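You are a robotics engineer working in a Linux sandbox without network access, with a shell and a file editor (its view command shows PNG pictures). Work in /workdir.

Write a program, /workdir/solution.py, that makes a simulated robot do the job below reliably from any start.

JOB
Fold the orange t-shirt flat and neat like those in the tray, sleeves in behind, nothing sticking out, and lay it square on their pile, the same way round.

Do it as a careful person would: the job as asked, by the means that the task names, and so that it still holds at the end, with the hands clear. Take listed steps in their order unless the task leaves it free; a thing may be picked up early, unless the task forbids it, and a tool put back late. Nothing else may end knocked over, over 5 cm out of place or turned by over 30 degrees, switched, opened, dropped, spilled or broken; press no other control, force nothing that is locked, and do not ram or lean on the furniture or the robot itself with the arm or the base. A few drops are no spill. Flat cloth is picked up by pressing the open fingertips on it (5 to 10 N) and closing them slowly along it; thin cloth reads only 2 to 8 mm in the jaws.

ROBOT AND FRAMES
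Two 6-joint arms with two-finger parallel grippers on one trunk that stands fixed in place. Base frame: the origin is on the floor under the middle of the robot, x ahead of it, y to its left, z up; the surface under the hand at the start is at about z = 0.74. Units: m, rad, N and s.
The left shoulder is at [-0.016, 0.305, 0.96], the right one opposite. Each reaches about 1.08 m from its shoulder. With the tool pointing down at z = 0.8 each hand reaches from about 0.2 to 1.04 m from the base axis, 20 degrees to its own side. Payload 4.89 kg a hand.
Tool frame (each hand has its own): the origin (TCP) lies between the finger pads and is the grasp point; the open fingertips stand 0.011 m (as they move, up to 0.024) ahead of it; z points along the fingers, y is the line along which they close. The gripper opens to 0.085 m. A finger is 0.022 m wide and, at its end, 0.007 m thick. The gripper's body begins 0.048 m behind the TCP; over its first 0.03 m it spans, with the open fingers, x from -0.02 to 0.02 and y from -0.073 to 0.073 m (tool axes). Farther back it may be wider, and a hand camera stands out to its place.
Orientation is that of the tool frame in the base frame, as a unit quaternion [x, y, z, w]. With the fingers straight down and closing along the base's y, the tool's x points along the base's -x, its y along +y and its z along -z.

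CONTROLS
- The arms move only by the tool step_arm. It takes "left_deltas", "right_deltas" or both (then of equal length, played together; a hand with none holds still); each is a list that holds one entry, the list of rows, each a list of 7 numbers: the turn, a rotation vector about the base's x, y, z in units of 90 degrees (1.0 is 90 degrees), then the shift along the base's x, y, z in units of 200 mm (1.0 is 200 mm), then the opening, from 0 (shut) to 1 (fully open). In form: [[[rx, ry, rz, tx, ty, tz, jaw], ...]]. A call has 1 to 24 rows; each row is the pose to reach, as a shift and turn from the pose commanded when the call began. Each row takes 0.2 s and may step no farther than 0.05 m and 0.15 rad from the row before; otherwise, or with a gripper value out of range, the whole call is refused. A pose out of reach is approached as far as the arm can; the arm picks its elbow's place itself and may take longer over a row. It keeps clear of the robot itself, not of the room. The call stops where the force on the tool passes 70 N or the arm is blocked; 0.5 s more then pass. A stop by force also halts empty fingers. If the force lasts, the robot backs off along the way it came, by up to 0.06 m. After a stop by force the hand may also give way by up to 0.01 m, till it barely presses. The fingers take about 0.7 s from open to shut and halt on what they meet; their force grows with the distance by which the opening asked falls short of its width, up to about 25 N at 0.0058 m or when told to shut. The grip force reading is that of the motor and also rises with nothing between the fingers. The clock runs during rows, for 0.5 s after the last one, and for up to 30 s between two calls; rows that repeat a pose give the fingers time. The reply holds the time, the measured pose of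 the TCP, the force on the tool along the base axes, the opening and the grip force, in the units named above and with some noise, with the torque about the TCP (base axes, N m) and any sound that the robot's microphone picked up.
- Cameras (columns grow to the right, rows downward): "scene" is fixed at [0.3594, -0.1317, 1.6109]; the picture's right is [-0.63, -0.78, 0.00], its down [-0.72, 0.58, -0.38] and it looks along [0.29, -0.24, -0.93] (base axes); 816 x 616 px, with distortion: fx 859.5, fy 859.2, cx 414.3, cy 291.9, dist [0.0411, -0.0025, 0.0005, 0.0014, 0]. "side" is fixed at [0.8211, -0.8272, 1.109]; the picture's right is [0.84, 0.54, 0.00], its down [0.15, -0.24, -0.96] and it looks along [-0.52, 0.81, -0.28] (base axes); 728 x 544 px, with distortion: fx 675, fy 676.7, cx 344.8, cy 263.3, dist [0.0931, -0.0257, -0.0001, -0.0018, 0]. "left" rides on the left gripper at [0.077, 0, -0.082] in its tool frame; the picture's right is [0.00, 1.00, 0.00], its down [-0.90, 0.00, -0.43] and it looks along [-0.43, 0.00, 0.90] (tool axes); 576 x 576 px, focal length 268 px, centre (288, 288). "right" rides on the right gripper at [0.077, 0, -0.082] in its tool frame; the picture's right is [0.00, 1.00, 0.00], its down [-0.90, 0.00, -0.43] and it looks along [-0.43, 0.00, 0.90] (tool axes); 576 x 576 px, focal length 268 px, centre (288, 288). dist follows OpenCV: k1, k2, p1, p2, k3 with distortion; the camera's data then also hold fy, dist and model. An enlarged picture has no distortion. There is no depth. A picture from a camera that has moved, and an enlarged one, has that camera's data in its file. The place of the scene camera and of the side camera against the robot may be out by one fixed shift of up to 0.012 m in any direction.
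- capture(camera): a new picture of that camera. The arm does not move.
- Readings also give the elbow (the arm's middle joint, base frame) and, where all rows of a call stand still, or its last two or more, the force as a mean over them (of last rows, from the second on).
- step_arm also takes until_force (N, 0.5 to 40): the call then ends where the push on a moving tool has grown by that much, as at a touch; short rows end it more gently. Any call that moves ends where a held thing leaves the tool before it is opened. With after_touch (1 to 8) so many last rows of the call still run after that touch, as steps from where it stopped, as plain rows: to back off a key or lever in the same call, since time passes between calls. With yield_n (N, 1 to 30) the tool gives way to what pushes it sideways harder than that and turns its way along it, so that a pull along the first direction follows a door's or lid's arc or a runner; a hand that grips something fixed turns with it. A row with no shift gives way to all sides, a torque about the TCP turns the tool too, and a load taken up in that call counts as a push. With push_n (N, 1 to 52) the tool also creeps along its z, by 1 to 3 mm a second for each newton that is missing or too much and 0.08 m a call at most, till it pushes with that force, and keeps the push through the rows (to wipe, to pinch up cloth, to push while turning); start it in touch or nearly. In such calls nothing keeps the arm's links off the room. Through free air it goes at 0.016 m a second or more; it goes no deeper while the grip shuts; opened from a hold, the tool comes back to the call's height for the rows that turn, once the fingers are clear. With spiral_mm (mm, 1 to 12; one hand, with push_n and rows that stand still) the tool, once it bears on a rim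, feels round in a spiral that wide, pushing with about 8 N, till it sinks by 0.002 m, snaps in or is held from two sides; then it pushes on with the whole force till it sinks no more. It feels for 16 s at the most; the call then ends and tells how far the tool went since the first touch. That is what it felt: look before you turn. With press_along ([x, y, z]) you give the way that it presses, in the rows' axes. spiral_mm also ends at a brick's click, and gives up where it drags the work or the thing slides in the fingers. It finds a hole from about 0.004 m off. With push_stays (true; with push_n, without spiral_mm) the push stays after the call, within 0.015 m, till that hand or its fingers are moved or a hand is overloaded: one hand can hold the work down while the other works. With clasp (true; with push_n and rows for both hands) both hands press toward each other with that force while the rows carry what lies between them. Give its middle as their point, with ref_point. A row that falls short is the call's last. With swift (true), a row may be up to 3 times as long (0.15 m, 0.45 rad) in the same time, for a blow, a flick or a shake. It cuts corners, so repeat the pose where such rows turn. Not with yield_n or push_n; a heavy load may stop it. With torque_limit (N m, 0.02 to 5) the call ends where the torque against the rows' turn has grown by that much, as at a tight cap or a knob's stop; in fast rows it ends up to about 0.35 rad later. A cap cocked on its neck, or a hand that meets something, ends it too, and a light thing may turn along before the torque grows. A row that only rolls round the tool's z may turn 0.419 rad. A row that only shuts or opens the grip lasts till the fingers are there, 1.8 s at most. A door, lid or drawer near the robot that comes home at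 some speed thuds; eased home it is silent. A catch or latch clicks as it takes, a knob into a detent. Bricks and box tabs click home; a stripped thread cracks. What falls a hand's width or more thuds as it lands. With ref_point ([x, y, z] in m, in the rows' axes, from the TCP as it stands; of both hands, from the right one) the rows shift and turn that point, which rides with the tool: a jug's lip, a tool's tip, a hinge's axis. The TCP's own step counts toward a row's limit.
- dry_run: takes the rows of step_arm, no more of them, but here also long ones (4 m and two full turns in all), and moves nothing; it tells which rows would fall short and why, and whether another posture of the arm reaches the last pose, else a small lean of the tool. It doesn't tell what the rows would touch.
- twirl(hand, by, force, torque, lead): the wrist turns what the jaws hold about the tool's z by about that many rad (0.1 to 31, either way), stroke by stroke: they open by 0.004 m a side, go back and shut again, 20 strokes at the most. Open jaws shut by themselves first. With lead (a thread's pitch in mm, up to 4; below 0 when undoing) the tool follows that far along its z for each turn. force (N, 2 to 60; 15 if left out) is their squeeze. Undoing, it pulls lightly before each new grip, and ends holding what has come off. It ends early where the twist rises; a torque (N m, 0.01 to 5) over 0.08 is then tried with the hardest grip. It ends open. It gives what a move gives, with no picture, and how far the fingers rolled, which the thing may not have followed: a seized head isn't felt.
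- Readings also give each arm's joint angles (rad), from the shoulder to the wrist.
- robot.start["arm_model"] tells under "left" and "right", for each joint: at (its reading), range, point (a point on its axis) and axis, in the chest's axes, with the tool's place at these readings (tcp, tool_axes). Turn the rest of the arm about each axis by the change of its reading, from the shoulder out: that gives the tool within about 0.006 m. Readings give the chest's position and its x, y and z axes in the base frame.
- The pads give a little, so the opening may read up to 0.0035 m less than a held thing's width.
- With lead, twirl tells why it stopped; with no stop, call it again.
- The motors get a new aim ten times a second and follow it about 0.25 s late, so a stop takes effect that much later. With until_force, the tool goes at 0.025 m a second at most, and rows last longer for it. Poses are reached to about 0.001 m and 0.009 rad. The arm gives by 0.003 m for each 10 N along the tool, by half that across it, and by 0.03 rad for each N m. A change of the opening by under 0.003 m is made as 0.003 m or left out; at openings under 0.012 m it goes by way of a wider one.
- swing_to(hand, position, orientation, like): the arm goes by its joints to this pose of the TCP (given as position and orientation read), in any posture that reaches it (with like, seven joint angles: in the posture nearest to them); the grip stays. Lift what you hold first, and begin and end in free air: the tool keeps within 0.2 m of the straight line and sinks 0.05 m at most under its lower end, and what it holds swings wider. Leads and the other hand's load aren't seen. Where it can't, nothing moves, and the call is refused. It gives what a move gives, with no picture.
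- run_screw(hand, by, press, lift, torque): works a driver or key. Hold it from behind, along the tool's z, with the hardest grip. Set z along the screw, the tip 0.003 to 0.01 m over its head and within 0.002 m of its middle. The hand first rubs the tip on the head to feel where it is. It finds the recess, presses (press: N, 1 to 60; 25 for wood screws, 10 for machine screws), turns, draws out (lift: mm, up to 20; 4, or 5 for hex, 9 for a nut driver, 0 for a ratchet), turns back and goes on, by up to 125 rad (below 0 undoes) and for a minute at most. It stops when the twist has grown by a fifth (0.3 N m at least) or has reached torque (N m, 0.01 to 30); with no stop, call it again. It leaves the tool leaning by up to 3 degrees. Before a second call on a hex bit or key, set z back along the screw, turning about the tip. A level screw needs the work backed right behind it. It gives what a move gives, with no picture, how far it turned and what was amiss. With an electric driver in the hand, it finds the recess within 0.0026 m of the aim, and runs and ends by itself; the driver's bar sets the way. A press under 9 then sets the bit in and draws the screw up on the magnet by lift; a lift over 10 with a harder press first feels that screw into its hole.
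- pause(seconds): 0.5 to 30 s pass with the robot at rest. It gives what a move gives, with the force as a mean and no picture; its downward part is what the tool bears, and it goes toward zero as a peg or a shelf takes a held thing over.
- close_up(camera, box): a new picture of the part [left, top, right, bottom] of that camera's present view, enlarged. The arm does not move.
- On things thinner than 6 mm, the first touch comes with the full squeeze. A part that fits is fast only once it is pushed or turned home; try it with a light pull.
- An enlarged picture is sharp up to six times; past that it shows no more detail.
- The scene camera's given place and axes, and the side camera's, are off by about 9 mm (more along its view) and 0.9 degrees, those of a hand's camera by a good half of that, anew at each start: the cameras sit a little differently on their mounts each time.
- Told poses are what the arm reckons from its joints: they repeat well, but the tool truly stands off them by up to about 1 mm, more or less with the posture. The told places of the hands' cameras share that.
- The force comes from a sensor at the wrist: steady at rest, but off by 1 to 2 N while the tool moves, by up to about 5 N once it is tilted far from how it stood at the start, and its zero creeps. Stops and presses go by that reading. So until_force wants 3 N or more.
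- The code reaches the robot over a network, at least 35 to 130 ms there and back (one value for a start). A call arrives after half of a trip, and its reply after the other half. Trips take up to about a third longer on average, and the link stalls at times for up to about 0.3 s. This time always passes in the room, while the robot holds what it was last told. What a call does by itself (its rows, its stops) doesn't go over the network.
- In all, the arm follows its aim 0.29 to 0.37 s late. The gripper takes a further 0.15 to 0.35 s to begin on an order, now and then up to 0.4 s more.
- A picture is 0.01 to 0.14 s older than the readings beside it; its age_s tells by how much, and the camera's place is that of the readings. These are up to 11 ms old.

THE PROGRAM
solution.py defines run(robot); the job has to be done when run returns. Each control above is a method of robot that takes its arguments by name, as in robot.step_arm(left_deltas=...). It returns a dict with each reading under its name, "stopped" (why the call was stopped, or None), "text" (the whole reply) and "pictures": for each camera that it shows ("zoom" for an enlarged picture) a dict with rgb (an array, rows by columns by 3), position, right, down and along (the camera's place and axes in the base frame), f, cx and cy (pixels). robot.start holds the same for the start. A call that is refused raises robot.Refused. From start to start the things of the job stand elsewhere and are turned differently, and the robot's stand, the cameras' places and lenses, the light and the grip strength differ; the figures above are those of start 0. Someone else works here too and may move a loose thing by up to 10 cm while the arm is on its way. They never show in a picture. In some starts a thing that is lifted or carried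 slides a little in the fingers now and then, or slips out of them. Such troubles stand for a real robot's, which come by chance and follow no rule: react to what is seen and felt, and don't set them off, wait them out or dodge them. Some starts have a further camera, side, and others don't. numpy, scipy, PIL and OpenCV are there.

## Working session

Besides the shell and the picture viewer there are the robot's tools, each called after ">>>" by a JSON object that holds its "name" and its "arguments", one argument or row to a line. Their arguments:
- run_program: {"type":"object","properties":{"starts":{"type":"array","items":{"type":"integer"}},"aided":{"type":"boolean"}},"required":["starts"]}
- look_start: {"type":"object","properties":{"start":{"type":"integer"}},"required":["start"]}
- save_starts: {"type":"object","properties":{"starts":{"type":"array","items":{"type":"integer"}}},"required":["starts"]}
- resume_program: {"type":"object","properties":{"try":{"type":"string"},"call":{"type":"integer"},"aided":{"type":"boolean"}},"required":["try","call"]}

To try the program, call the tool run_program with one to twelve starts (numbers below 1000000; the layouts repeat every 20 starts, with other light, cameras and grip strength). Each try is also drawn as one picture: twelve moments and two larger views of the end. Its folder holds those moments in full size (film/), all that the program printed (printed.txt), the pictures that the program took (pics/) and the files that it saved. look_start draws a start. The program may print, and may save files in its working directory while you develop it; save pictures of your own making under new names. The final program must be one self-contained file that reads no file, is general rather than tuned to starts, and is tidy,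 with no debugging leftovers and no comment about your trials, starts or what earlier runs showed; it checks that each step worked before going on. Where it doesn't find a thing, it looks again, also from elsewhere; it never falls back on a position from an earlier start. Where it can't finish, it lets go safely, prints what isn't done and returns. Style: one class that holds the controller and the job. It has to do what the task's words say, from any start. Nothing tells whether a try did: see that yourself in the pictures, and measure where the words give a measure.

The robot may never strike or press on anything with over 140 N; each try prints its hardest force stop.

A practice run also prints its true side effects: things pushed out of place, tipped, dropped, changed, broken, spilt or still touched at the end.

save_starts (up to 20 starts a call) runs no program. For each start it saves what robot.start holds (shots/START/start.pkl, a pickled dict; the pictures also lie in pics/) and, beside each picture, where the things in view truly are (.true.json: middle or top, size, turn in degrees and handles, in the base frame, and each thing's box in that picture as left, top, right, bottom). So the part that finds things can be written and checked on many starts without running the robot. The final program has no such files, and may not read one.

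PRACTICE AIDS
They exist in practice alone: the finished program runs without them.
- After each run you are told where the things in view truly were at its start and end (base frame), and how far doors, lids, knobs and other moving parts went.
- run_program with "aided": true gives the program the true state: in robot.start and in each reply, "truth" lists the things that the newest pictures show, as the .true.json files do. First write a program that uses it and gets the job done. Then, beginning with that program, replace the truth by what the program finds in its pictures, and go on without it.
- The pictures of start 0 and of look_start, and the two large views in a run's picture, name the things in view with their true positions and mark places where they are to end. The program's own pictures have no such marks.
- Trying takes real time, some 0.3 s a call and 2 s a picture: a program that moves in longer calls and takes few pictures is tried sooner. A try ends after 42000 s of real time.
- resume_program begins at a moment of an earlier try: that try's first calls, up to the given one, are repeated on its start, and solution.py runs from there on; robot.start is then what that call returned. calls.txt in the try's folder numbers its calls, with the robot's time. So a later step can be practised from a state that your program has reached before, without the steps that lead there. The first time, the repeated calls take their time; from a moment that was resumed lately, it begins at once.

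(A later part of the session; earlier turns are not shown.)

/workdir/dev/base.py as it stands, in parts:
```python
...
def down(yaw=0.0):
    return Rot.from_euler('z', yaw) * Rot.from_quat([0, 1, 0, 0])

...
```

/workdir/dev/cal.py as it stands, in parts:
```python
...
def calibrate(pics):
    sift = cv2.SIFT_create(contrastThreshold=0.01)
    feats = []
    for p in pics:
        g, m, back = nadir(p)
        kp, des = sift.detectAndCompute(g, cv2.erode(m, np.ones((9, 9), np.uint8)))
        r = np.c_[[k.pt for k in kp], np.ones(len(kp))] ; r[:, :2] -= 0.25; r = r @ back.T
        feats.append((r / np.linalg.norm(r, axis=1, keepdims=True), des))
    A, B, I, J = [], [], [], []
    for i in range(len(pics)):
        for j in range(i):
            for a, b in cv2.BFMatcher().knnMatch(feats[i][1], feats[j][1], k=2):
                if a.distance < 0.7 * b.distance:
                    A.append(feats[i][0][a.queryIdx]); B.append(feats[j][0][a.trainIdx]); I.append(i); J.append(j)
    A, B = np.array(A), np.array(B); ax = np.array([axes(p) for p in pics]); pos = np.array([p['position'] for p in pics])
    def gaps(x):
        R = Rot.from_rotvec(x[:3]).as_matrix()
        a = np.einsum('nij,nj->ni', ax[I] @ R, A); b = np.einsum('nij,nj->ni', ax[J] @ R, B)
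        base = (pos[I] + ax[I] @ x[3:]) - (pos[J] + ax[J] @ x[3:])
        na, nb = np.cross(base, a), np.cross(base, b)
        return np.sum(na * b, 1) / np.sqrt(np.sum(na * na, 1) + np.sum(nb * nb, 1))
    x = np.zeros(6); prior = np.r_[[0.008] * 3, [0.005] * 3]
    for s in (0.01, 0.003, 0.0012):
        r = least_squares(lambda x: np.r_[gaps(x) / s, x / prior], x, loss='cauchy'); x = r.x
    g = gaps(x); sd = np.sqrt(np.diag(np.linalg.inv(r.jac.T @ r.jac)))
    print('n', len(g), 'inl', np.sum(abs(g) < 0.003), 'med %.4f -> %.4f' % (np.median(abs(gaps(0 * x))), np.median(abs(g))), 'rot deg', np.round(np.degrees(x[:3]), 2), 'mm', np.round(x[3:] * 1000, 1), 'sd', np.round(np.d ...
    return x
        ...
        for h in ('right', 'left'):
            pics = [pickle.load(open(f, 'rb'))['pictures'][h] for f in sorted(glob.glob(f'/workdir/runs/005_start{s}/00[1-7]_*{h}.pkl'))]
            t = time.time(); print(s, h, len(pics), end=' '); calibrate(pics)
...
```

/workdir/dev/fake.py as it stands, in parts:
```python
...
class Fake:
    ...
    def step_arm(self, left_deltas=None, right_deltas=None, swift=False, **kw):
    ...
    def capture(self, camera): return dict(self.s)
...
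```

```bash
mkdir -p /workdir/src && cd /workdir/src && cat > a_head.py <<'E'
"""Spread a crumpled t-shirt, fold it, and lay it on the pile in the tray.

The right hand's camera does the looking.  Its pictures are warped onto a map of the table, on
which the shirt's outline is measured.  The shirt is opened by hanging it from its tips and laying
it out again until it lies flat and face down.  Its sides are then folded in, its collar is brought
down to the hem, and the packet is laid on the pile.
"""
import itertools

import cv2
import numpy as np
from scipy.optimize import least_squares, minimize
from scipy.spatial.transform import Rotation

HANDS = ("left", "right")
INWARD = {"left": -1.0, "right": 1.0}
DOWN = Rotation.from_quat([0, 1, 0, 0])

# The arms (m).
UPPER_ARM, FOREARM, STRETCHED = 0.425, 0.392, 0.80
SIDE_STEP, WRIST, HAND = 0.134, 0.100, 0.266     # sideways offset, wrist link, wrist to fingertip
FINGERTIP = 0.024                                # shut fingertips ahead of the TCP
TOO_NEAR = 0.33                                  # least distance of a hand from its arm's base axis
TWIST = 2.85                                     # how far a hand may turn against its arm (rad)

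# The map: rows run from far to near, columns from left to right.
CELL, FAR, LEFT, MAP_SIZE = 0.002, 1.35, 0.40, (850, 630)

# Half of the flat shirt, as (along from the hem, across from the middle).
LENGTH, HALF_WIDTH = 0.47, 0.175
SHOULDER = (0.425, HALF_WIDTH)
CUFF = (0.355, 0.28)
BODY = [(0, HALF_WIDTH), SHOULDER, (LENGTH, 0.06), (LENGTH - 0.012, 0.03)]
SLEEVE = [(0.29, HALF_WIDTH), (0.265, 0.235), CUFF, SHOULDER]
SLEEVE_SWEEP = [(0.22, HALF_WIDTH), (0.22, 0.24), (0.33, 0.30), (0.44, 0.30), (0.52, 0.22), (0.50, 0.15)]


def heading(angle):
    return np.stack([np.cos(angle), np.sin(angle)], -1)


def bearing(vector):
    return np.arctan2(vector[..., 1], vector[..., 0])


def wrap(angle, period=2 * np.pi):
    return (angle + period / 2) % period - period / 2


def length_of(vector):
    return np.linalg.norm(vector, axis=-1)


def placed(frame, points):
    """Points given as (along, across) in a frame (x, y, angle), as points on the table."""
    points = np.asarray(points, float)
    return frame[:2] + points[..., :1] * heading(frame[2]) + points[..., 1:] * heading(frame[2] + np.pi / 2)


def within(frame, points):
    """The reverse of placed."""
    return (np.asarray(points) - frame[:2]) @ np.stack([heading(frame[2]), heading(frame[2] + np.pi / 2)], -1)


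def mirrored(half):
    return np.array(list(half) + [(u, -v) for u, v in reversed(half)])


def cells(points):
    """Map coordinates (column, row) of points on the table."""
    return (np.array([LEFT, FAR]) - np.asarray(points)[..., ::-1]) / CELL


def points_of(mask):
    rows, columns = np.nonzero(mask)
    return np.column_stack([FAR - rows * CELL, LEFT - columns * CELL])


def drawn(*polygons):
    mask = np.zeros(MAP_SIZE[::-1], np.uint8)
    for polygon in polygons:
        cv2.fillPoly(mask, [np.round(cells(polygon) * 8).astype(np.int32)], 1, shift=3)
    return mask > 0


def sampled(layer, points):
    index = np.clip(np.round(cells(points)).astype(int), 0, np.array(MAP_SIZE) - 1)
    return layer[index[..., 1], index[..., 0]]


def morphed(mask, operation, radius):
    size = 2 * max(1, round(radius / CELL)) + 1
    disc = cv2.getStructuringElement(cv2.MORPH_ELLIPSE, (size, size))
    return cv2.morphologyEx(mask.astype(np.uint8), operation, disc) > 0


def largest(mask):
    """The largest patch of a mask, with its holes filled."""
    outlines, _ = cv2.findContours(mask.astype(np.uint8), cv2.RETR_EXTERNAL, cv2.CHAIN_APPROX_SIMPLE)
    patch = np.zeros(mask.shape, np.uint8)
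    if outlines:
        cv2.drawContours(patch, [max(outlines, key=cv2.contourArea)], -1, 1, cv2.FILLED)
    return patch > 0


def hull(mask):
    filled = np.zeros(mask.shape, np.uint8)
    if mask.any():
        cv2.fillConvexPoly(filled, cv2.convexHull(cv2.findNonZero(mask.astype(np.uint8))), 1)
    return filled > 0


def depth_in(mask):
    """Each cell's distance from the rim of a mask, negative outside."""
    inside, outside = (cv2.distanceTransform(m.astype(np.uint8), cv2.DIST_L2, 5) for m in (mask, ~mask))
    return np.clip((inside - outside) * CELL, -1, 1)


def area(mask):
    return np.count_nonzero(mask) * CELL ** 2


E
cat > b_motion.py <<'E'
class ShirtFolder:
    """A step that goes wrong raises RuntimeError; the job then goes on from a new look."""

    def __init__(self, robot):
        self.robot = robot
        self.reading = start = robot.start
        self.table = 0.74
        self.shoulder = {hand: np.add(start["chest position"], start["arm_model"][hand]["point"][0]) for hand in HANDS}
        self.sent = {hand: self.measured(hand) for hand in HANDS}
        self.at = {hand: dict(xy=position[:2], h=position[2] - FINGERTIP - self.table, jaw=1.0, lean=np.zeros(2),
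                              yaw=(turn * DOWN.inv()).as_euler("zyx")[0])
                   for hand, (position, turn) in self.sent.items()}
        self.middle = (self.at["left"]["xy"] + self.at["right"]["xy"]) / 2 + (0.15, -0.1)
        self.mount = np.zeros(6)     # correction of the right camera's turn and place
        self.tint = None             # the table's colour
        self.edge = self.room = self.tray = None
        self.pile_top = 0.04

    # ------------------------------------------------------------------ the arms

    def measured(self, hand):
        return np.array(self.reading[hand + "_position"]), Rotation.from_quat(self.reading[hand + "_orientation"])

    def reach(self, hand, xy, h):
        """The arm's bearing, and the outward tilt that the hand needs (below 0: has to spare)."""
        away = np.asarray(xy) - self.shoulder[hand][:2]
        distance = np.maximum(length_of(away), SIDE_STEP + 0.01)
        out, up = np.sqrt(distance ** 2 - SIDE_STEP ** 2), self.table + h - self.shoulder[hand][2]
        span, hand_span = np.hypot(out, up), np.hypot(WRIST, HAND)
        cosine = (span ** 2 + hand_span ** 2 - STRETCHED ** 2) / (2 * span * hand_span)
        tilt = np.arctan2(out, -up) - np.arccos(np.clip(cosine, -1, 1)) - np.arctan2(WRIST, HAND)
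        return bearing(away) - INWARD[hand] * np.arcsin(SIDE_STEP / distance), tilt

    def strain(self, hand, xy, h):
        """By how many metres a place is too far from an arm or too near it (below 0: within reach)."""
        distance = length_of(np.asarray(xy) - self.shoulder[hand][:2])
        span = np.hypot(distance, self.table + h - self.shoulder[hand][2])
        return np.maximum(span - 1.06, TOO_NEAR - distance)

    def tool_pose(self, hand, spot):
        """The TCP's pose for a spot: fingertips at xy and h over the table, the wrist leaning along lean."""
        pan, tilt = self.reach(hand, spot["xy"], spot["h"])
        lean = spot["lean"] - heading(pan) * max(0.0, spot["lean"] @ heading(pan) + tilt)
        turn = Rotation.from_rotvec([-lean[1], lean[0], 0]) * Rotation.from_euler("z", spot["yaw"]) * DOWN
        return np.append(spot["xy"], self.table + spot["h"]) - turn.apply([0, 0, FINGERTIP]), turn

    def balls(self, hand, spot):
        """The arm at a spot as a chain of balls: rows of x, y, z and radius."""
        position, turn = self.tool_pose(hand, spot)
        along = turn.apply([0, 0, 1])
        tip, wrist = position + FINGERTIP * along, position - (HAND - FINGERTIP) * along
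        out = np.append(heading(self.reach(hand, wrist[:2], 0)[0]), 0)
        side = np.cross([0, 0, 1], out)
        link = np.cross(side, along)
        knee = wrist + WRIST * link / np.linalg.norm(link)
        offset = INWARD[hand] * SIDE_STEP * side
        arm = knee - offset - self.shoulder[hand]
        span = min(np.linalg.norm(arm), UPPER_ARM + FOREARM)
        rise = np.arctan2(arm[2], arm @ out) + np.arccos(
            np.clip((span ** 2 + UPPER_ARM ** 2 - FOREARM ** 2) / (2 * span * UPPER_ARM), -1, 1))
        elbow = self.shoulder[hand] + UPPER_ARM * (np.cos(rise) * out + [0, 0, np.sin(rise)])
        camera = position + turn.apply([0.08, 0, -0.09])
        links = [(self.shoulder[hand] + offset, elbow + offset, 0.065), (elbow, knee - offset, 0.055),
                 (knee - offset, knee, 0.05), (knee, wrist, 0.05), (wrist, tip - 0.07 * along, 0.055),
                 (tip, position, 0.03), (camera, camera, 0.035)]
        return np.vstack([np.column_stack([np.linspace(a, b, 7), np.full(7, radius)]) for a, b, radius in links])

    def clearance(self, spots):
        left, right = (self.balls(hand, spots[hand]) for hand in HANDS)
        return np.min(length_of(left[:, None, :3] - right[:, :3]) - left[:, None, 3] - right[:, 3])

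    def play(self, rows, **options):
        """Send rows of (position, turn, jaw) for one hand or both."""
        for first in range(0, len(next(iter(rows.values()))), 24):
            part = {hand: poses[first:first + 24] for hand, poses in rows.items()}
            deltas = {hand + "_deltas": [[[*((turn * self.sent[hand][1].inv()).as_rotvec() / (np.pi / 2)).tolist(),
                                           *((position - self.sent[hand][0]) / 0.2).tolist(), float(jaw)]
                                          for position, turn, jaw in poses]] for hand, poses in part.items()}
            self.reading = self.robot.step_arm(**deltas, **options)
            for hand, poses in part.items():
                position, turn, self.at[hand]["jaw"] = poses[-1]
                miss = np.linalg.norm(position - self.measured(hand)[0])
                off_course = self.reading["stopped"] or "push_n" in options or miss > 0.008
                self.sent[hand] = self.measured(hand) if off_course or not options else (position, turn)
                if off_course:
                    tip = self.sent[hand][0] + self.sent[hand][1].apply([0, 0, FINGERTIP])
                    self.at[hand].update(xy=tip[:2], h=tip[2] - self.table)
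            if self.reading["stopped"]:
                break
        return self.reading["stopped"]

    def move(self, paths, **options):
        """Follow waypoints.  Each names what changes, and may give a speed and a least number of rows."""
        rows = {hand: [] for hand in paths}
        pose = {hand: self.sent[hand] for hand in paths}
        for waypoints in zip(*paths.values()):
            speed, least = waypoints[0].get("speed", 0.5), waypoints[0].get("rows", 1)
            step, twist = 0.2 * speed, np.clip(0.7 * speed, 0.135, 0.4)
            if step > 0.049:
                options["swift"] = True
            else:
                twist = 0.135
            lines = {}
            for hand, waypoint in zip(paths, waypoints):
                old = self.at[hand]
                self.at[hand] = new = {key: np.asarray(waypoint.get(key, old[key]), float) for key in old}
                spots = [{key: old[key] + s * (new[key] - old[key]) for key in old} for s in np.linspace(0, 1, 17)]
                lines[hand] = [(*pose[hand], old["jaw"])] + [(*self.tool_pose(hand, s), s["jaw"]) for s in spots[1:]]
                pose[hand] = lines[hand][-1][:2]
            effort = np.max([[max(np.linalg.norm(b[0] - a[0]) / step, (b[1] * a[1].inv()).magnitude() / twist, 1e-3)
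                              for a, b in zip(line, line[1:])] for line in lines.values()], axis=0)
            effort = np.append(0, np.cumsum(effort))
            count = max(least, int(np.ceil(effort[-1])))
            for s in np.interp(np.arange(1, count + 1) / count * effort[-1], effort, np.arange(17)):
                i = min(int(s), 15)
                for hand, line in lines.items():
                    (p, r, j), (q, t, k) = line[i:i + 2]
                    rows[hand].append((p + (s - i) * (q - p), (t * r.inv()) ** (s - i) * r, np.clip(j + (s - i) * (k - j), 0, 1)))
        stopped = self.play(rows, **options)
        if stopped and "until_force" not in options:
            raise RuntimeError("a move was stopped: " + stopped)
        return stopped

    def grip(self, hand, xy, closing, turn_to=0.0):
        """The spot for a pinch that closes along an angle, in a posture that can then turn on by turn_to."""
        pan, tilt = self.reach(hand, xy, 0.0)
        yaw = pan if tilt > 0.04 else closing - np.pi / 2
        yaw = pan + wrap(yaw - pan + turn_to / 2, np.pi) - turn_to / 2
        return dict(xy=np.asarray(xy), h=0.0, yaw=yaw, jaw=0.55, lean=np.zeros(2))

    def pinch(self, spots, slide=(0.0, 0.0)):
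        """Press the open fingertips on the cloth, close them, and check that they hold it."""
        self.move({hand: [dict(h=max(self.at[hand]["h"], 0.14)), dict(spot, h=0.14)] for hand, spot in spots.items()})
        self.hovering(spots)
        self.move({hand: [dict(h=spot["h"] + 0.04, speed=0.24), dict(h=spot["h"] + self.low_edge(hand, spot), speed=0.12)]
                   for hand, spot in spots.items()})
        shares = [0, 0, 0, 0.2, 0.4, 0.6, 0.8, 1, 1]
        for _ in range(3):
            rows = {hand: [(self.sent[hand][0] + np.append(np.multiply(slide, share) + 0.0012 * (i % 2) * heading(spot["yaw"]), 0),
                            self.sent[hand][1], spot["jaw"] * (1 - share) if len(shares) > 2 else 0.0)
                           for i, share in enumerate(shares)] for hand, spot in spots.items()}
            if not self.play(rows, push_n=7, press_along=[0, 0, -1]):
                break
            shares = [0, 0]
        self.check_hold(spots)

    def hovering(self, spots):
        pass

    def low_edge(self, hand, spot):
        """The height at which the edges of leaning fingertips are just clear of the cloth."""
        return 0.003 + 0.011 * np.hypot(*self.tool_pose(hand, spot)[1].apply([0, 0, 1])[:2])

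    def check_hold(self, hands):
        for hand in hands:
            if self.reading[hand + "_width"] < 0.001:
                raise RuntimeError("the %s hand holds no cloth" % hand)

    def release(self, hands, rise=0.12):
        """Waypoints that open the hands where they stand and lift them off the cloth."""
        return {hand: [dict(jaw=0.5, h=hands[hand] + 0.004, rows=3, speed=0.2), dict(h=hands[hand] + 0.008, rows=2, speed=0.2),
                       dict(h=hands[hand] + rise, speed=0.24)] for hand in hands}

    def park(self):
        """Take the left hand out of the right one's way."""
        self.move({"left": [dict(h=max(self.at["left"]["h"], 0.2)),
                            dict(xy=self.shoulder["left"][:2] + (0.42, -0.08), h=0.35, yaw=-0.3, jaw=1, lean=(0, 0), speed=0.7)]})

    def feel_table(self, xy):
        self.move({"right": [dict(xy=xy, h=0.15, yaw=0, jaw=0, lean=(0, 0)), dict(h=0.03, speed=0.24)]})
        if not self.move({"right": [dict(h=-0.03, speed=0.02)]}, until_force=4):
            raise RuntimeError("the table was not felt")
        rise = self.at["right"]["h"]
        self.table += rise
        for hand in HANDS:
            self.at[hand]["h"] = self.at[hand]["h"] - rise
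        self.move({"right": [dict(h=0.15, speed=0.24)]})

E
cat > c_vision.py <<'E'
    # ------------------------------------------------------------------ seeing

    def photo(self, hand, xy, height=0.55, yaw=0.0):
        """A picture in which the point xy lies in the middle of what the fingers leave free."""
        spot = dict(xy=np.asarray(xy), h=height, yaw=yaw, jaw=1.0, lean=np.zeros(2))
        for _ in range(12):
            position, turn = self.tool_pose(hand, spot)
            eye, ray = position + turn.apply([0.077, 0, -0.082]), turn.apply([-0.12, 0, 1])
            spot["xy"] = spot["xy"] + 0.35 * (xy - (eye + ray * (self.table - eye[2]) / ray[2])[:2])
        away = spot["xy"] - self.shoulder[hand][:2]
        spot["xy"] = spot["xy"] + heading(bearing(away)) * max(0.0, TOO_NEAR - length_of(away))
        self.move({hand: [dict(h=max(self.at[hand]["h"], 0.14)), dict(spot, speed=0.7), dict(rows=1)]})
        return self.snap(hand)

    def snap(self, hand):
        return dict(self.robot.capture(camera=hand)["pictures"][hand], hand=hand)

    @staticmethod
    def camera(picture, mount):
        axes = np.column_stack([picture["right"], picture["down"], picture["along"]])
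        return picture["position"] + axes @ mount[3:], axes @ Rotation.from_rotvec(mount[:3]).as_matrix()

    def flatten(self, picture, h=0.003):
        """A picture warped onto the map at height h: what is seen, brightness, and two colour ratios."""
        eye, axes = self.camera(picture, self.mount * (picture["hand"] == "right"))
        lens = [[picture["f"], 0, picture["cx"] - 0.5], [0, picture["f"], picture["cy"] - 0.5], [0, 0, 1]]
        warp = lens @ axes.T @ [[0, -CELL, FAR - eye[0]], [-CELL, 0, LEFT - eye[1]], [0, 0, self.table + h - eye[2]]]
        free = np.zeros(picture["rgb"].shape[:2], np.float32)
        free[2:320, 2:-2] = free[320:470, 205:-205] = 1
        layers = np.dstack([cv2.GaussianBlur(picture["rgb"].astype(np.float32), (0, 0), 0.6), free])
        flat = cv2.warpPerspective(layers, warp, MAP_SIZE, flags=cv2.INTER_LINEAR | cv2.WARP_INVERSE_MAP)
        red, green, blue = np.moveaxis(np.log(flat[..., :3] + 4), -1, 0)
        seen, tint = flat[..., 3] > 0.99, np.zeros(2) if self.tint is None else self.tint
        return dict(seen=seen, light=green, warm=(red - green - tint[0]) * seen, yellow=(green - blue - tint[1]) * seen)

    def learn_tint(self, picture):
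        """Take the commonest colour under the camera for the table's."""
        self.tint = None
        view = self.flatten(picture)
        near = view["seen"] & drawn(self.middle + 0.25 * heading(np.arange(0, 6.2, 0.5)))
        colours = np.column_stack([view["warm"][near], view["yellow"][near]])
        tint = np.median(colours, axis=0)
        for radius in (0.15, 0.08, 0.05):
            tint = np.median(colours[length_of(colours - tint) < radius], axis=0)
        self.tint = tint

    @staticmethod
    def orange(view):
        """Cloth, told strictly from the wood of the tray."""
        return view["warm"] + 0.5 * view["yellow"] > 0.62

    def survey(self):
        """Map the table's edge, the tray, and the room that the things on the table leave."""
        bare, wood, cloth = (np.zeros(MAP_SIZE[::-1], bool) for _ in range(3))
        for shift in ((0, 0), (0, -0.35), (0.05, 0.3), (0.15, 0)):
            picture = self.photo("right", self.middle + shift)
            if self.tint is None:
                self.learn_tint(picture)
            view = self.flatten(picture)
            plain = view["seen"] & (abs(view["warm"]) < 0.055) & (abs(view["yellow"]) < 0.09)
            bare |= largest(morphed(plain, cv2.MORPH_OPEN, 0.008)) & morphed(plain, cv2.MORPH_CLOSE, 0.004)
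            wood |= morphed((view["warm"] > 0.1) & (view["yellow"] > 0.17) & ~self.orange(view), cv2.MORPH_OPEN, 0.006)
            cloth |= self.orange(view)
        top = hull(largest(bare))
        self.tray = hull(largest(morphed(wood & top & ~bare, cv2.MORPH_CLOSE, 0.02)))
        if area(self.tray) < 0.04:
            raise RuntimeError("the tray was not found")
        self.tray = morphed(self.tray, cv2.MORPH_DILATE, 0.008)
        things = morphed(top & ~bare & ~largest(morphed(cloth & top & ~self.tray, cv2.MORPH_DILATE, 0.008)), cv2.MORPH_OPEN, 0.025)
        self.edge, self.room = depth_in(top), depth_in(~(things | self.tray))
        return largest(cloth & top & ~self.tray)

    def cloth_in(self, view):
        """The shirt's outline in a view."""
        usable = view["seen"] & (self.edge > 0) & ~self.tray
        return largest(morphed(usable & (view["warm"] > 0.27) & (view["yellow"] > 0.15), cv2.MORPH_CLOSE, 0.003))

    def look(self, xy, height=0.55):
        """Look at the shirt, moving on until all of it is in the picture."""
        for tried in range(4):
            view = self.flatten(self.photo("right", xy, height))
            view["cloth"] = cloth = self.cloth_in(view)
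            if area(cloth) < 0.008:
                cloth = self.survey()
                if area(cloth) < 0.008:
                    raise RuntimeError("the shirt is not on the table")
            elif not np.any(morphed(cloth, cv2.MORPH_DILATE, 0.006) & ~view["seen"]):
                break
            points = points_of(cloth)
            xy, height = (points.min(0) + points.max(0)) / 2, min(0.62, height + 0.04)
        view["points"] = points_of(view["cloth"])
        return view

    @staticmethod
    def print_in(view, cloth):
        """The white print on a patch of cloth."""
        return morphed(morphed(cloth, cv2.MORPH_ERODE, 0.005) & (view["warm"] < 0.3) & (view["yellow"] < 0.25), cv2.MORPH_OPEN, 0.002)

    def pile_in(self, view):
        return largest(morphed(self.orange(view) & morphed(self.tray, cv2.MORPH_DILATE, 0.03), cv2.MORPH_OPEN, 0.004))

    def calibrate(self):
        """Sight the pile's emblem from many poses, to find the camera's true mount and the pile's height."""
        centre = points_of(self.tray).mean(0)
        pan = self.reach("right", centre, 0)[0]
        sightings = []
        for height, yaw, shift in ((0.45, 0, (0, 0)), (0.45, 1.5, (0.1, 0.1)), (0.2, 2.6, (0, 0)), (0.2, 0.5, (0, 0)),
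                                   (0.2, -1.5, (0, 0)), (0.4, -2.6, (0.08, 0)), (0.35, -1.2, (0.15, 0)), (0.35, 0.3, (0, 0.18)),
                                   (0.35, 0, (0.05, -0.15))):
            picture = self.photo("right", centre + shift, height, pan + yaw)
            view = self.flatten(picture, self.pile_top)
            emblem = largest(self.print_in(view, hull(self.pile_in(view))))
            if area(emblem) > 0.002 and not np.any(morphed(emblem, cv2.MORPH_DILATE, 0.01) & ~view["seen"]):
                eye, axes = self.camera(picture, self.mount)
                ray = (np.append(points_of(emblem).mean(0), self.table + self.pile_top) - eye) @ axes
                sightings.append((picture, ray[:2] / ray[2]))
        if len(sightings) < 6:
            raise RuntimeError("the pile was not seen well enough")

        def misses(guess):
            cameras = [self.camera(picture, guess[:6]) for picture, _ in sightings]
            rays = np.array([(guess[6:] - eye) @ axes for eye, axes in cameras])
            errors = rays[:, :2] / rays[:, 2:] - [ray for _, ray in sightings]
            return np.append(errors / 0.0015, guess[:6] / np.repeat([0.008, 0.005], 3))

        fit = least_squares(misses, [*self.mount, *centre, self.table + self.pile_top], loss="soft_l1", x_scale=0.01)
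        if np.median(abs(fit.fun[:-6])) > 2:
            raise RuntimeError("the pile moved while it was sighted")
        self.mount, self.pile_top = fit.x[:6], fit.x[8] - self.table
        return fit

    def find_pile(self):
        """The pile as a frame at its middle that points to the collar, and its length and width."""
        centre = points_of(self.tray).mean(0)
        for _ in range(2):
            view = self.flatten(self.photo("right", centre + (0.03, 0), 0.42), self.pile_top)
            pile = hull(self.pile_in(view))
            if area(pile) < 0.03:
                raise RuntimeError("the pile was not found")
            centre = points_of(pile).mean(0)
        frame, size = self.box(points_of(self.pile_in(view)))
        toward_collar = centre - points_of(self.print_in(view, pile)).mean(0)
        quarter = int(np.round(wrap(bearing(toward_collar) - frame[2]) / (np.pi / 2)))
        return frame + (0, 0, quarter * np.pi / 2), size[::-1] if quarter % 2 else size

    @staticmethod
    def box(points, angles=np.radians(np.arange(-45, 45, 0.5))):
        """The snuggest box round most of the points, as a frame at its middle and its two sizes."""
        points = points[::max(1, len(points) // 4000)]
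        bounds = np.array([np.percentile(within(np.array([0, 0, angle]), points), [2, 98], axis=0) for angle in angles])
        best = np.argmin(np.prod(bounds[:, 1] - bounds[:, 0], axis=1))
        centre = placed(np.array([0, 0, angles[best]]), bounds[best].mean(0))
        return np.append(centre, angles[best]), (bounds[best, 1] - bounds[best, 0]) / 0.96

    def fit_shirt(self, view):
        """The frame (at the hem's middle, pointing to the collar) in which the pattern best covers the cloth."""
        pattern = np.array([0.4, -0.4, 0.0])
        body = drawn(placed(pattern, mirrored(BODY)))
        sweep = drawn(*(placed(pattern, np.multiply(SLEEVE_SWEEP, (1, side))) for side in (1, -1)))
        worth = cv2.GaussianBlur(np.where(body, 1.0, np.where(sweep, 0.4, -1.0)).astype(np.float32), (0, 0), 3)
        points = view["points"][::23]

        def loss(frame):
            return -np.mean(sampled(worth, placed(pattern, within(frame, points))))

        def centred(angle):
            return np.append(points.mean(0) - 0.53 * LENGTH * heading(angle), angle)

        seeds = sorted(map(centred, np.radians(np.arange(0, 360, 10))), key=loss)[:8]
        fits = [minimize(loss, seed, method="Nelder-Mead", options=dict(
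            initial_simplex=seed + np.vstack([np.zeros(3), np.diag([0.03, 0.03, 0.1])]), xatol=1e-3, fatol=1e-4)) for seed in seeds]
        return min(fits, key=lambda fit: fit.fun).x

    @staticmethod
    def true_up(frame, points):
        """A frame moved onto the straight sides and the hem of a flat shirt."""
        for _ in range(2):
            local = within(frame, points)
            bands = [local[abs(local[:, 0] - u) < 0.004] for u in np.arange(0.05, 0.23, 0.02)]
            middles = np.array([(band[:, 0].mean(), (band[:, 1].min() + band[:, 1].max()) / 2) for band in bands if len(band)])
            hem = [local[abs(local[:, 1] - v) < 0.004, 0].min(initial=0.1) for v in np.arange(-0.12, 0.13, 0.03)]
            collar = local[local[:, 0] > LENGTH - 0.03]
            if len(middles) < 5:
                break
            slope, offset = np.polyfit(*middles.T, 1)
            frame = np.append(placed(frame, (np.median(hem), offset)), frame[2] + slope)
        return frame

    def tip(self, points, score, inset=0.022):
        """The pinchable point that scores highest: where to pinch it, and the way that it points."""
        score = score - 5 * np.maximum(0, 0.012 - sampled(self.edge, points)) - 5 * np.maximum(0, 0.03 - sampled(self.room, points))
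        end = points[np.argmax(score)]
        way = bearing(end - points[length_of(points - end) < 0.045].mean(0))
        return end - inset * heading(way), way

E
cat > d_spread.py <<'E'
    # ------------------------------------------------------------------ spreading

    def plan_lay(self, half_span, footprint, drags, travel):
        """Where the hands end a lay and the way that they drag.

        footprint holds the cloth's points as (ahead of the hands' middle, to its left); drags are the ways to try.
        """
        ends = np.stack(np.meshgrid(np.arange(0.2, 1.1, 0.015), np.arange(-0.8, 0.2, 0.015)), -1).reshape(-1, 2)
        best = (np.inf,)
        for drag in drags:
            cloth = ends[:, None] + placed(np.array([0, 0, drag]), footprint)
            crowding = 3 * np.maximum(0, 0.03 - sampled(self.room, cloth)) + np.maximum(0, 0.02 - sampled(self.edge, cloth))
            cost = crowding.max(1) + 3 * crowding.mean(1)
            across = heading(wrap(drag, np.pi) + np.pi / 2) * half_span
            for hand in HANDS:
                end = ends - INWARD[hand] * across
                for xy, h in ((end, 0.02), (end - travel * heading(drag), travel)):
                    cost += 8 * np.maximum(0, self.strain(hand, xy, h))
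                cost += 5 * np.maximum(0, 0.06 - sampled(self.room, end))
            cost += 5 * np.maximum(0, self.strain("right", cloth, 0.0)).max(1)
            cost += 0.1 * length_of(cloth.mean(1) - self.shoulder["left"][:2]) + 0.01 * abs(wrap(drag, np.pi))
            if cost.min() < best[0]:
                best = cost.min(), ends[cost.argmin()], drag
        return best

    def lane(self):
        """The left and right end of a free stretch of table that both arms reach."""
        middles = np.stack(np.meshgrid(np.arange(0.3, 0.9, 0.02), np.arange(-0.6, 0.1, 0.02)), -1).reshape(-1, 2)
        ground = middles[:, None] + np.array(list(itertools.product((-0.1, 0.1), np.linspace(-0.3, 0.3, 7))))
        cost = np.maximum(0, 0.02 - np.minimum(sampled(self.edge, ground), sampled(self.room, ground))).mean(1)
        cost += np.maximum(0, self.strain("right", ground, 0.0)).mean(1) + 0.02 * length_of(middles - self.shoulder["left"][:2])
        middle = middles[cost.argmin()]
        return middle + (0, 0.3), middle - (0, 0.3)

    def two_grips(self, first, second):
        """The better way to share two grips (xy, closing, outward) between the hands, with its cost."""
        choices = []
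        for pair in ((first, second), (second, first)):
            spots = {hand: self.grip(hand, xy, closing, wrap(-INWARD[hand] * np.pi / 2 - outward))
                     for hand, (xy, closing, outward) in zip(HANDS, pair)}
            gap = min(self.clearance({hand: dict(spot, h=h) for hand, spot in spots.items()}) for h in (0.0, 0.14))
            cost = 20 * max(0.0, 0.03 - gap) + 2 * max(0.0, pair[1][0][1] - pair[0][0][1])
            for hand, spot in spots.items():
                cost += max(0.0, self.reach(hand, spot["xy"], 0.0)[1]) + 20 * max(0.0, self.strain(hand, spot["xy"], 0.0))
                cost += 20 * max(0.0, 0.01 - sampled(self.edge, spot["xy"])) + 20 * max(0.0, 0.04 - sampled(self.room, spot["xy"]))
            choices.append((cost, spots, {hand: grip[2] for hand, grip in zip(HANDS, pair)}))
        return min(choices, key=lambda choice: choice[0])

    def lay(self, outward, plan, drop, span=None, speed=0.3):
        """Hang the shirt from both hands, pull it taut, and draw it down onto the table.

        outward gives the way that each held part pointed when it was pinched.  Returns the two places let go.
        """
        _, end, drag = plan
        line, travel = wrap(drag, np.pi) + np.pi / 2, 1.12 * drop
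        half = (span or length_of(self.at["left"]["xy"] - self.at["right"]["xy"])) / 2
        start = end - travel * heading(drag)

        def both(middle, **rest):
            return {hand: dict(rest, xy=middle - INWARD[hand] * half * heading(line)) for hand in HANDS}

        lift = {}
        for hand, spot in both(start, h=drop + 0.03, lean=(0, 0)).items():
            turn = wrap(line + (np.pi if hand == "right" else 0) - outward[hand])
            pan = self.reach(hand, spot["xy"], 0)[0]
            lift[hand] = [dict(h=0.15, speed=0.35), dict(spot, yaw=np.clip(self.at[hand]["yaw"] + turn, pan - TWIST, pan + TWIST), speed=0.45)]
        self.move(lift)
        self.check_hold(HANDS)
        half = 0.31 if span is None else span / 2 + 0.02
        self.move({hand: [dict(spot, speed=0.08)] for hand, spot in both(start).items()}, until_force=3)
        self.check_hold(HANDS)
        half = length_of(self.at["left"]["xy"] - self.at["right"]["xy"]) / 2 - 0.003
        self.hanging(2 * half)
        low, last = both(end - 0.04 * heading(drag), h=0.035, speed=speed), both(end, speed=0.2)
        heights = {hand: 0.012 + 0.03 * max(0.0, self.reach(hand, last[hand]["xy"], 0.0)[1]) for hand in HANDS}
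        self.move({hand: [low[hand], dict(last[hand], h=heights[hand])] + off for hand, off in self.release(heights).items()})
        self.park()
        return [last[hand]["xy"] for hand in HANDS]

    def hanging(self, span):
        pass

    def by_tips(self, view):
        """Hang the shirt from a tip and let the other hand take the tip that trails, until it is held by two far ones."""
        points, ends = view["points"], self.lane()
        reachable = -5 * np.maximum(0, self.strain("right", points, 0.0))
        xy, way = self.tip(points, length_of(points - points.mean(0)) + reachable)
        holder, taker = "right", "left"
        self.pinch({holder: self.grip(holder, xy, way + np.pi / 2, wrap(-np.pi / 2 - way))})
        for turn in range(4):
            sense = -INWARD[holder]
            start = ends[0] if holder == "right" else ends[1] + (0, 0.15)
            while self.strain(holder, start, 0.6) > -0.05 and holder == "left":
                start = start + (0, 0.02)
            end = start + (0, sense * 0.55)
            pan = self.reach(holder, end, 0)[0]
            yaw = np.clip(self.at[holder]["yaw"] + wrap(sense * np.pi / 2 - way), pan - 2.4, pan + 2.4)
            self.move({holder: [dict(h=0.15, speed=0.4), dict(xy=start, h=0.6, yaw=yaw, speed=0.55), dict(rows=2),
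                                dict(xy=end, h=0.1, speed=0.36)]})
            self.check_hold([holder])
            view = self.flatten(self.photo(taker, start + (0.03, sense * 0.12), 0.36, self.reach(taker, start, 0)[0]))
            points = points_of(self.cloth_in(view))
            if len(points) < 200:
                raise RuntimeError("the trailing tip was not seen")
            xy, way = self.tip(points, length_of(points - end))
            if self.strain(taker, xy, 0.0) > -0.02:
                raise RuntimeError("the trailing tip is out of reach")
            self.pinch({taker: self.grip(taker, xy, way + np.pi / 2, wrap(-sense * np.pi / 2 - way))})
            if turn and length_of(xy - end) > 0.36 or turn == 3:
                break
            self.move(self.release({holder: 0.1}))
            if holder == "left":
                self.park()
            else:
                self.move({"right": [dict(xy=ends[1] - (0, 0.15), h=0.35, jaw=1, speed=0.7)]})
            holder, taker = taker, holder
        footprint = [(0, -0.27), (0, 0.27), (-0.15, -0.24), (-0.15, 0.24), (-0.3, -0.1), (-0.3, 0.1)]
        plan = self.plan_lay(0.27, footprint, np.pi + np.radians(np.arange(-30, 31, 10)), 0.36)
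        return self.lay({taker: way, holder: sense * np.pi / 2}, plan, 0.34)

    def by_corner(self, view, held):
        """Hold the shirt by the corner that trailed and by one of the two ends that it was laid by."""
        points = view["points"]
        line = np.append(np.mean(held, axis=0), bearing(held[0] - held[1]))
        corner, way = self.tip(points, abs(within(line, points)[:, 1]))
        choices = []
        for end in held:
            xy, outward = self.tip(points, points @ heading(bearing(end - points.mean(0))) - 0.3 * length_of(points - end))
            cost, spots, ways = self.two_grips((corner, way + np.pi / 2, way), (xy, outward + np.pi / 2, outward))
            choices.append((cost + 3 * length_of(xy - corner) + 10 * max(0.0, 0.16 - length_of(xy - corner)), cost, spots, ways))
        _, cost, spots, ways = min(choices, key=lambda choice: choice[0])
        if cost > 1.0:
            raise RuntimeError("the corners are out of reach")
        self.pinch(spots)
        footprint = list(itertools.product(np.linspace(0, -0.45, 4), (-0.2, 0, 0.2)))
        drags = np.radians([*range(-30, 31, 10), *range(150, 211, 10)])
        return self.lay(ways, self.plan_lay(0.2, footprint, drags, 0.52), 0.48)

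    def edge_grips(self, view, frame, edge):
        """The two grips at the hem's corners or at the shoulders."""
        local, grips = within(frame, view["points"]), []
        for side in (1, -1):
            outward = frame[2] + side * np.pi / 2
            if edge == "hem":
                score = side * local[:, 1] - local[:, 0] - 0.3 * length_of(local - (0, side * HALF_WIDTH))
                xy, way = self.tip(view["points"], score, 0.028)
                grips.append((xy, way + np.pi / 2, outward))
            else:
                strip = local[abs(local[:, 1] - side * 0.15) < 0.012]
                grips.append((placed(frame, (strip[:, 0].max(initial=0.3) - 0.018, side * 0.15)), outward, outward))
        return grips

    def by_edge(self, view, frame, face_up, edges):
        """Lay an open shirt out anew by its hem or its shoulders, face down if that can be done."""
        outline = np.vstack([mirrored(BODY + SLEEVE[1:3]), mirrored([(u, HALF_WIDTH) for u in (0.07, 0.14, 0.21)])])
        choices = []
        for rank, edge in enumerate(edges):
            cost, spots, ways = self.two_grips(*self.edge_grips(view, frame, edge))
            if cost > 1.0:
                continue
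            held_at, sense = (0.02, -1) if edge == "hem" else (0.415, 1)
            footprint = np.column_stack([sense * (outline[:, 0] - held_at), outline[:, 1]])
            drop = -footprint[:, 0].min()
            line = bearing(spots["left"]["xy"] - spots["right"]["xy"])
            leading = frame[2] + (np.pi if edge == "hem" else 0)
            same_face = 0.0 if np.sin(line - leading) > 0 else np.pi
            for flip in (False, True):
                drags = same_face + np.pi * flip + np.radians(np.arange(-40, 41, 10))
                plan = self.plan_lay(0.155, footprint, drags, 1.12 * drop)
                choices.append((cost + 0.6 * rank + 2 * plan[0] + 1.0 * (face_up != flip), edge, spots, ways, plan, drop))
        if not choices:
            return None
        _, edge, spots, ways, plan, drop = min(choices, key=lambda choice: choice[0])
        self.pinch(spots)
        span = length_of(spots["left"]["xy"] - spots["right"]["xy"])
        return edge, self.lay(ways, plan, drop, span - 0.01 if span > 0.27 else None, 0.24)

    def judge(self, view):
        """The frame of the shirt, how much of its body is spread, its smaller sleeve's share, and whether it is face up."""
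        frame = self.fit_shirt(view)
        body = drawn(placed(frame, mirrored(BODY)))
        spread = area(body & view["cloth"]) / area(body)
        beside = within(frame, points_of(view["cloth"] & ~morphed(body, cv2.MORPH_DILATE, 0.008)))
        sleeves = min(np.sum(side * beside[:, 1] > 0.15) for side in (1, -1)) * CELL ** 2 / cv2.contourArea(np.float32(SLEEVE))
        return frame, spread, sleeves, area(self.print_in(view, view["cloth"])) > 0.0005

    def spread(self):
        """Work on the shirt until it lies flat and face down; returns the last look and the shirt's frame."""
        last, held = None, None
        for _ in range(9):
            view = self.look(points_of(self.survey()).mean(0))
            frame, spread, sleeves, face_up = self.judge(view)
            if self.ready(view, frame, spread, sleeves, face_up, last):
                return view, self.true_up(frame, view["points"])
            done = None
            if spread > 0.7:
                done = self.by_edge(view, frame, face_up, ("shoulders", "hem") if spread > 0.88 and last != "shoulders" else ("hem", "shoulders"))
            if done:
                last, held = done
            elif last in ("tips", "corner"):
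                last, held = "corner" if last == "tips" else "second corner", self.by_corner(view, held)
            else:
                last, held = "tips", self.by_tips(view)
        raise RuntimeError("the shirt could not be spread")

    def ready(self, view, frame, spread, sleeves, face_up, last):
        return spread > 0.93 and sleeves > 0.4 and not face_up

E
```

```text
(no output)
```

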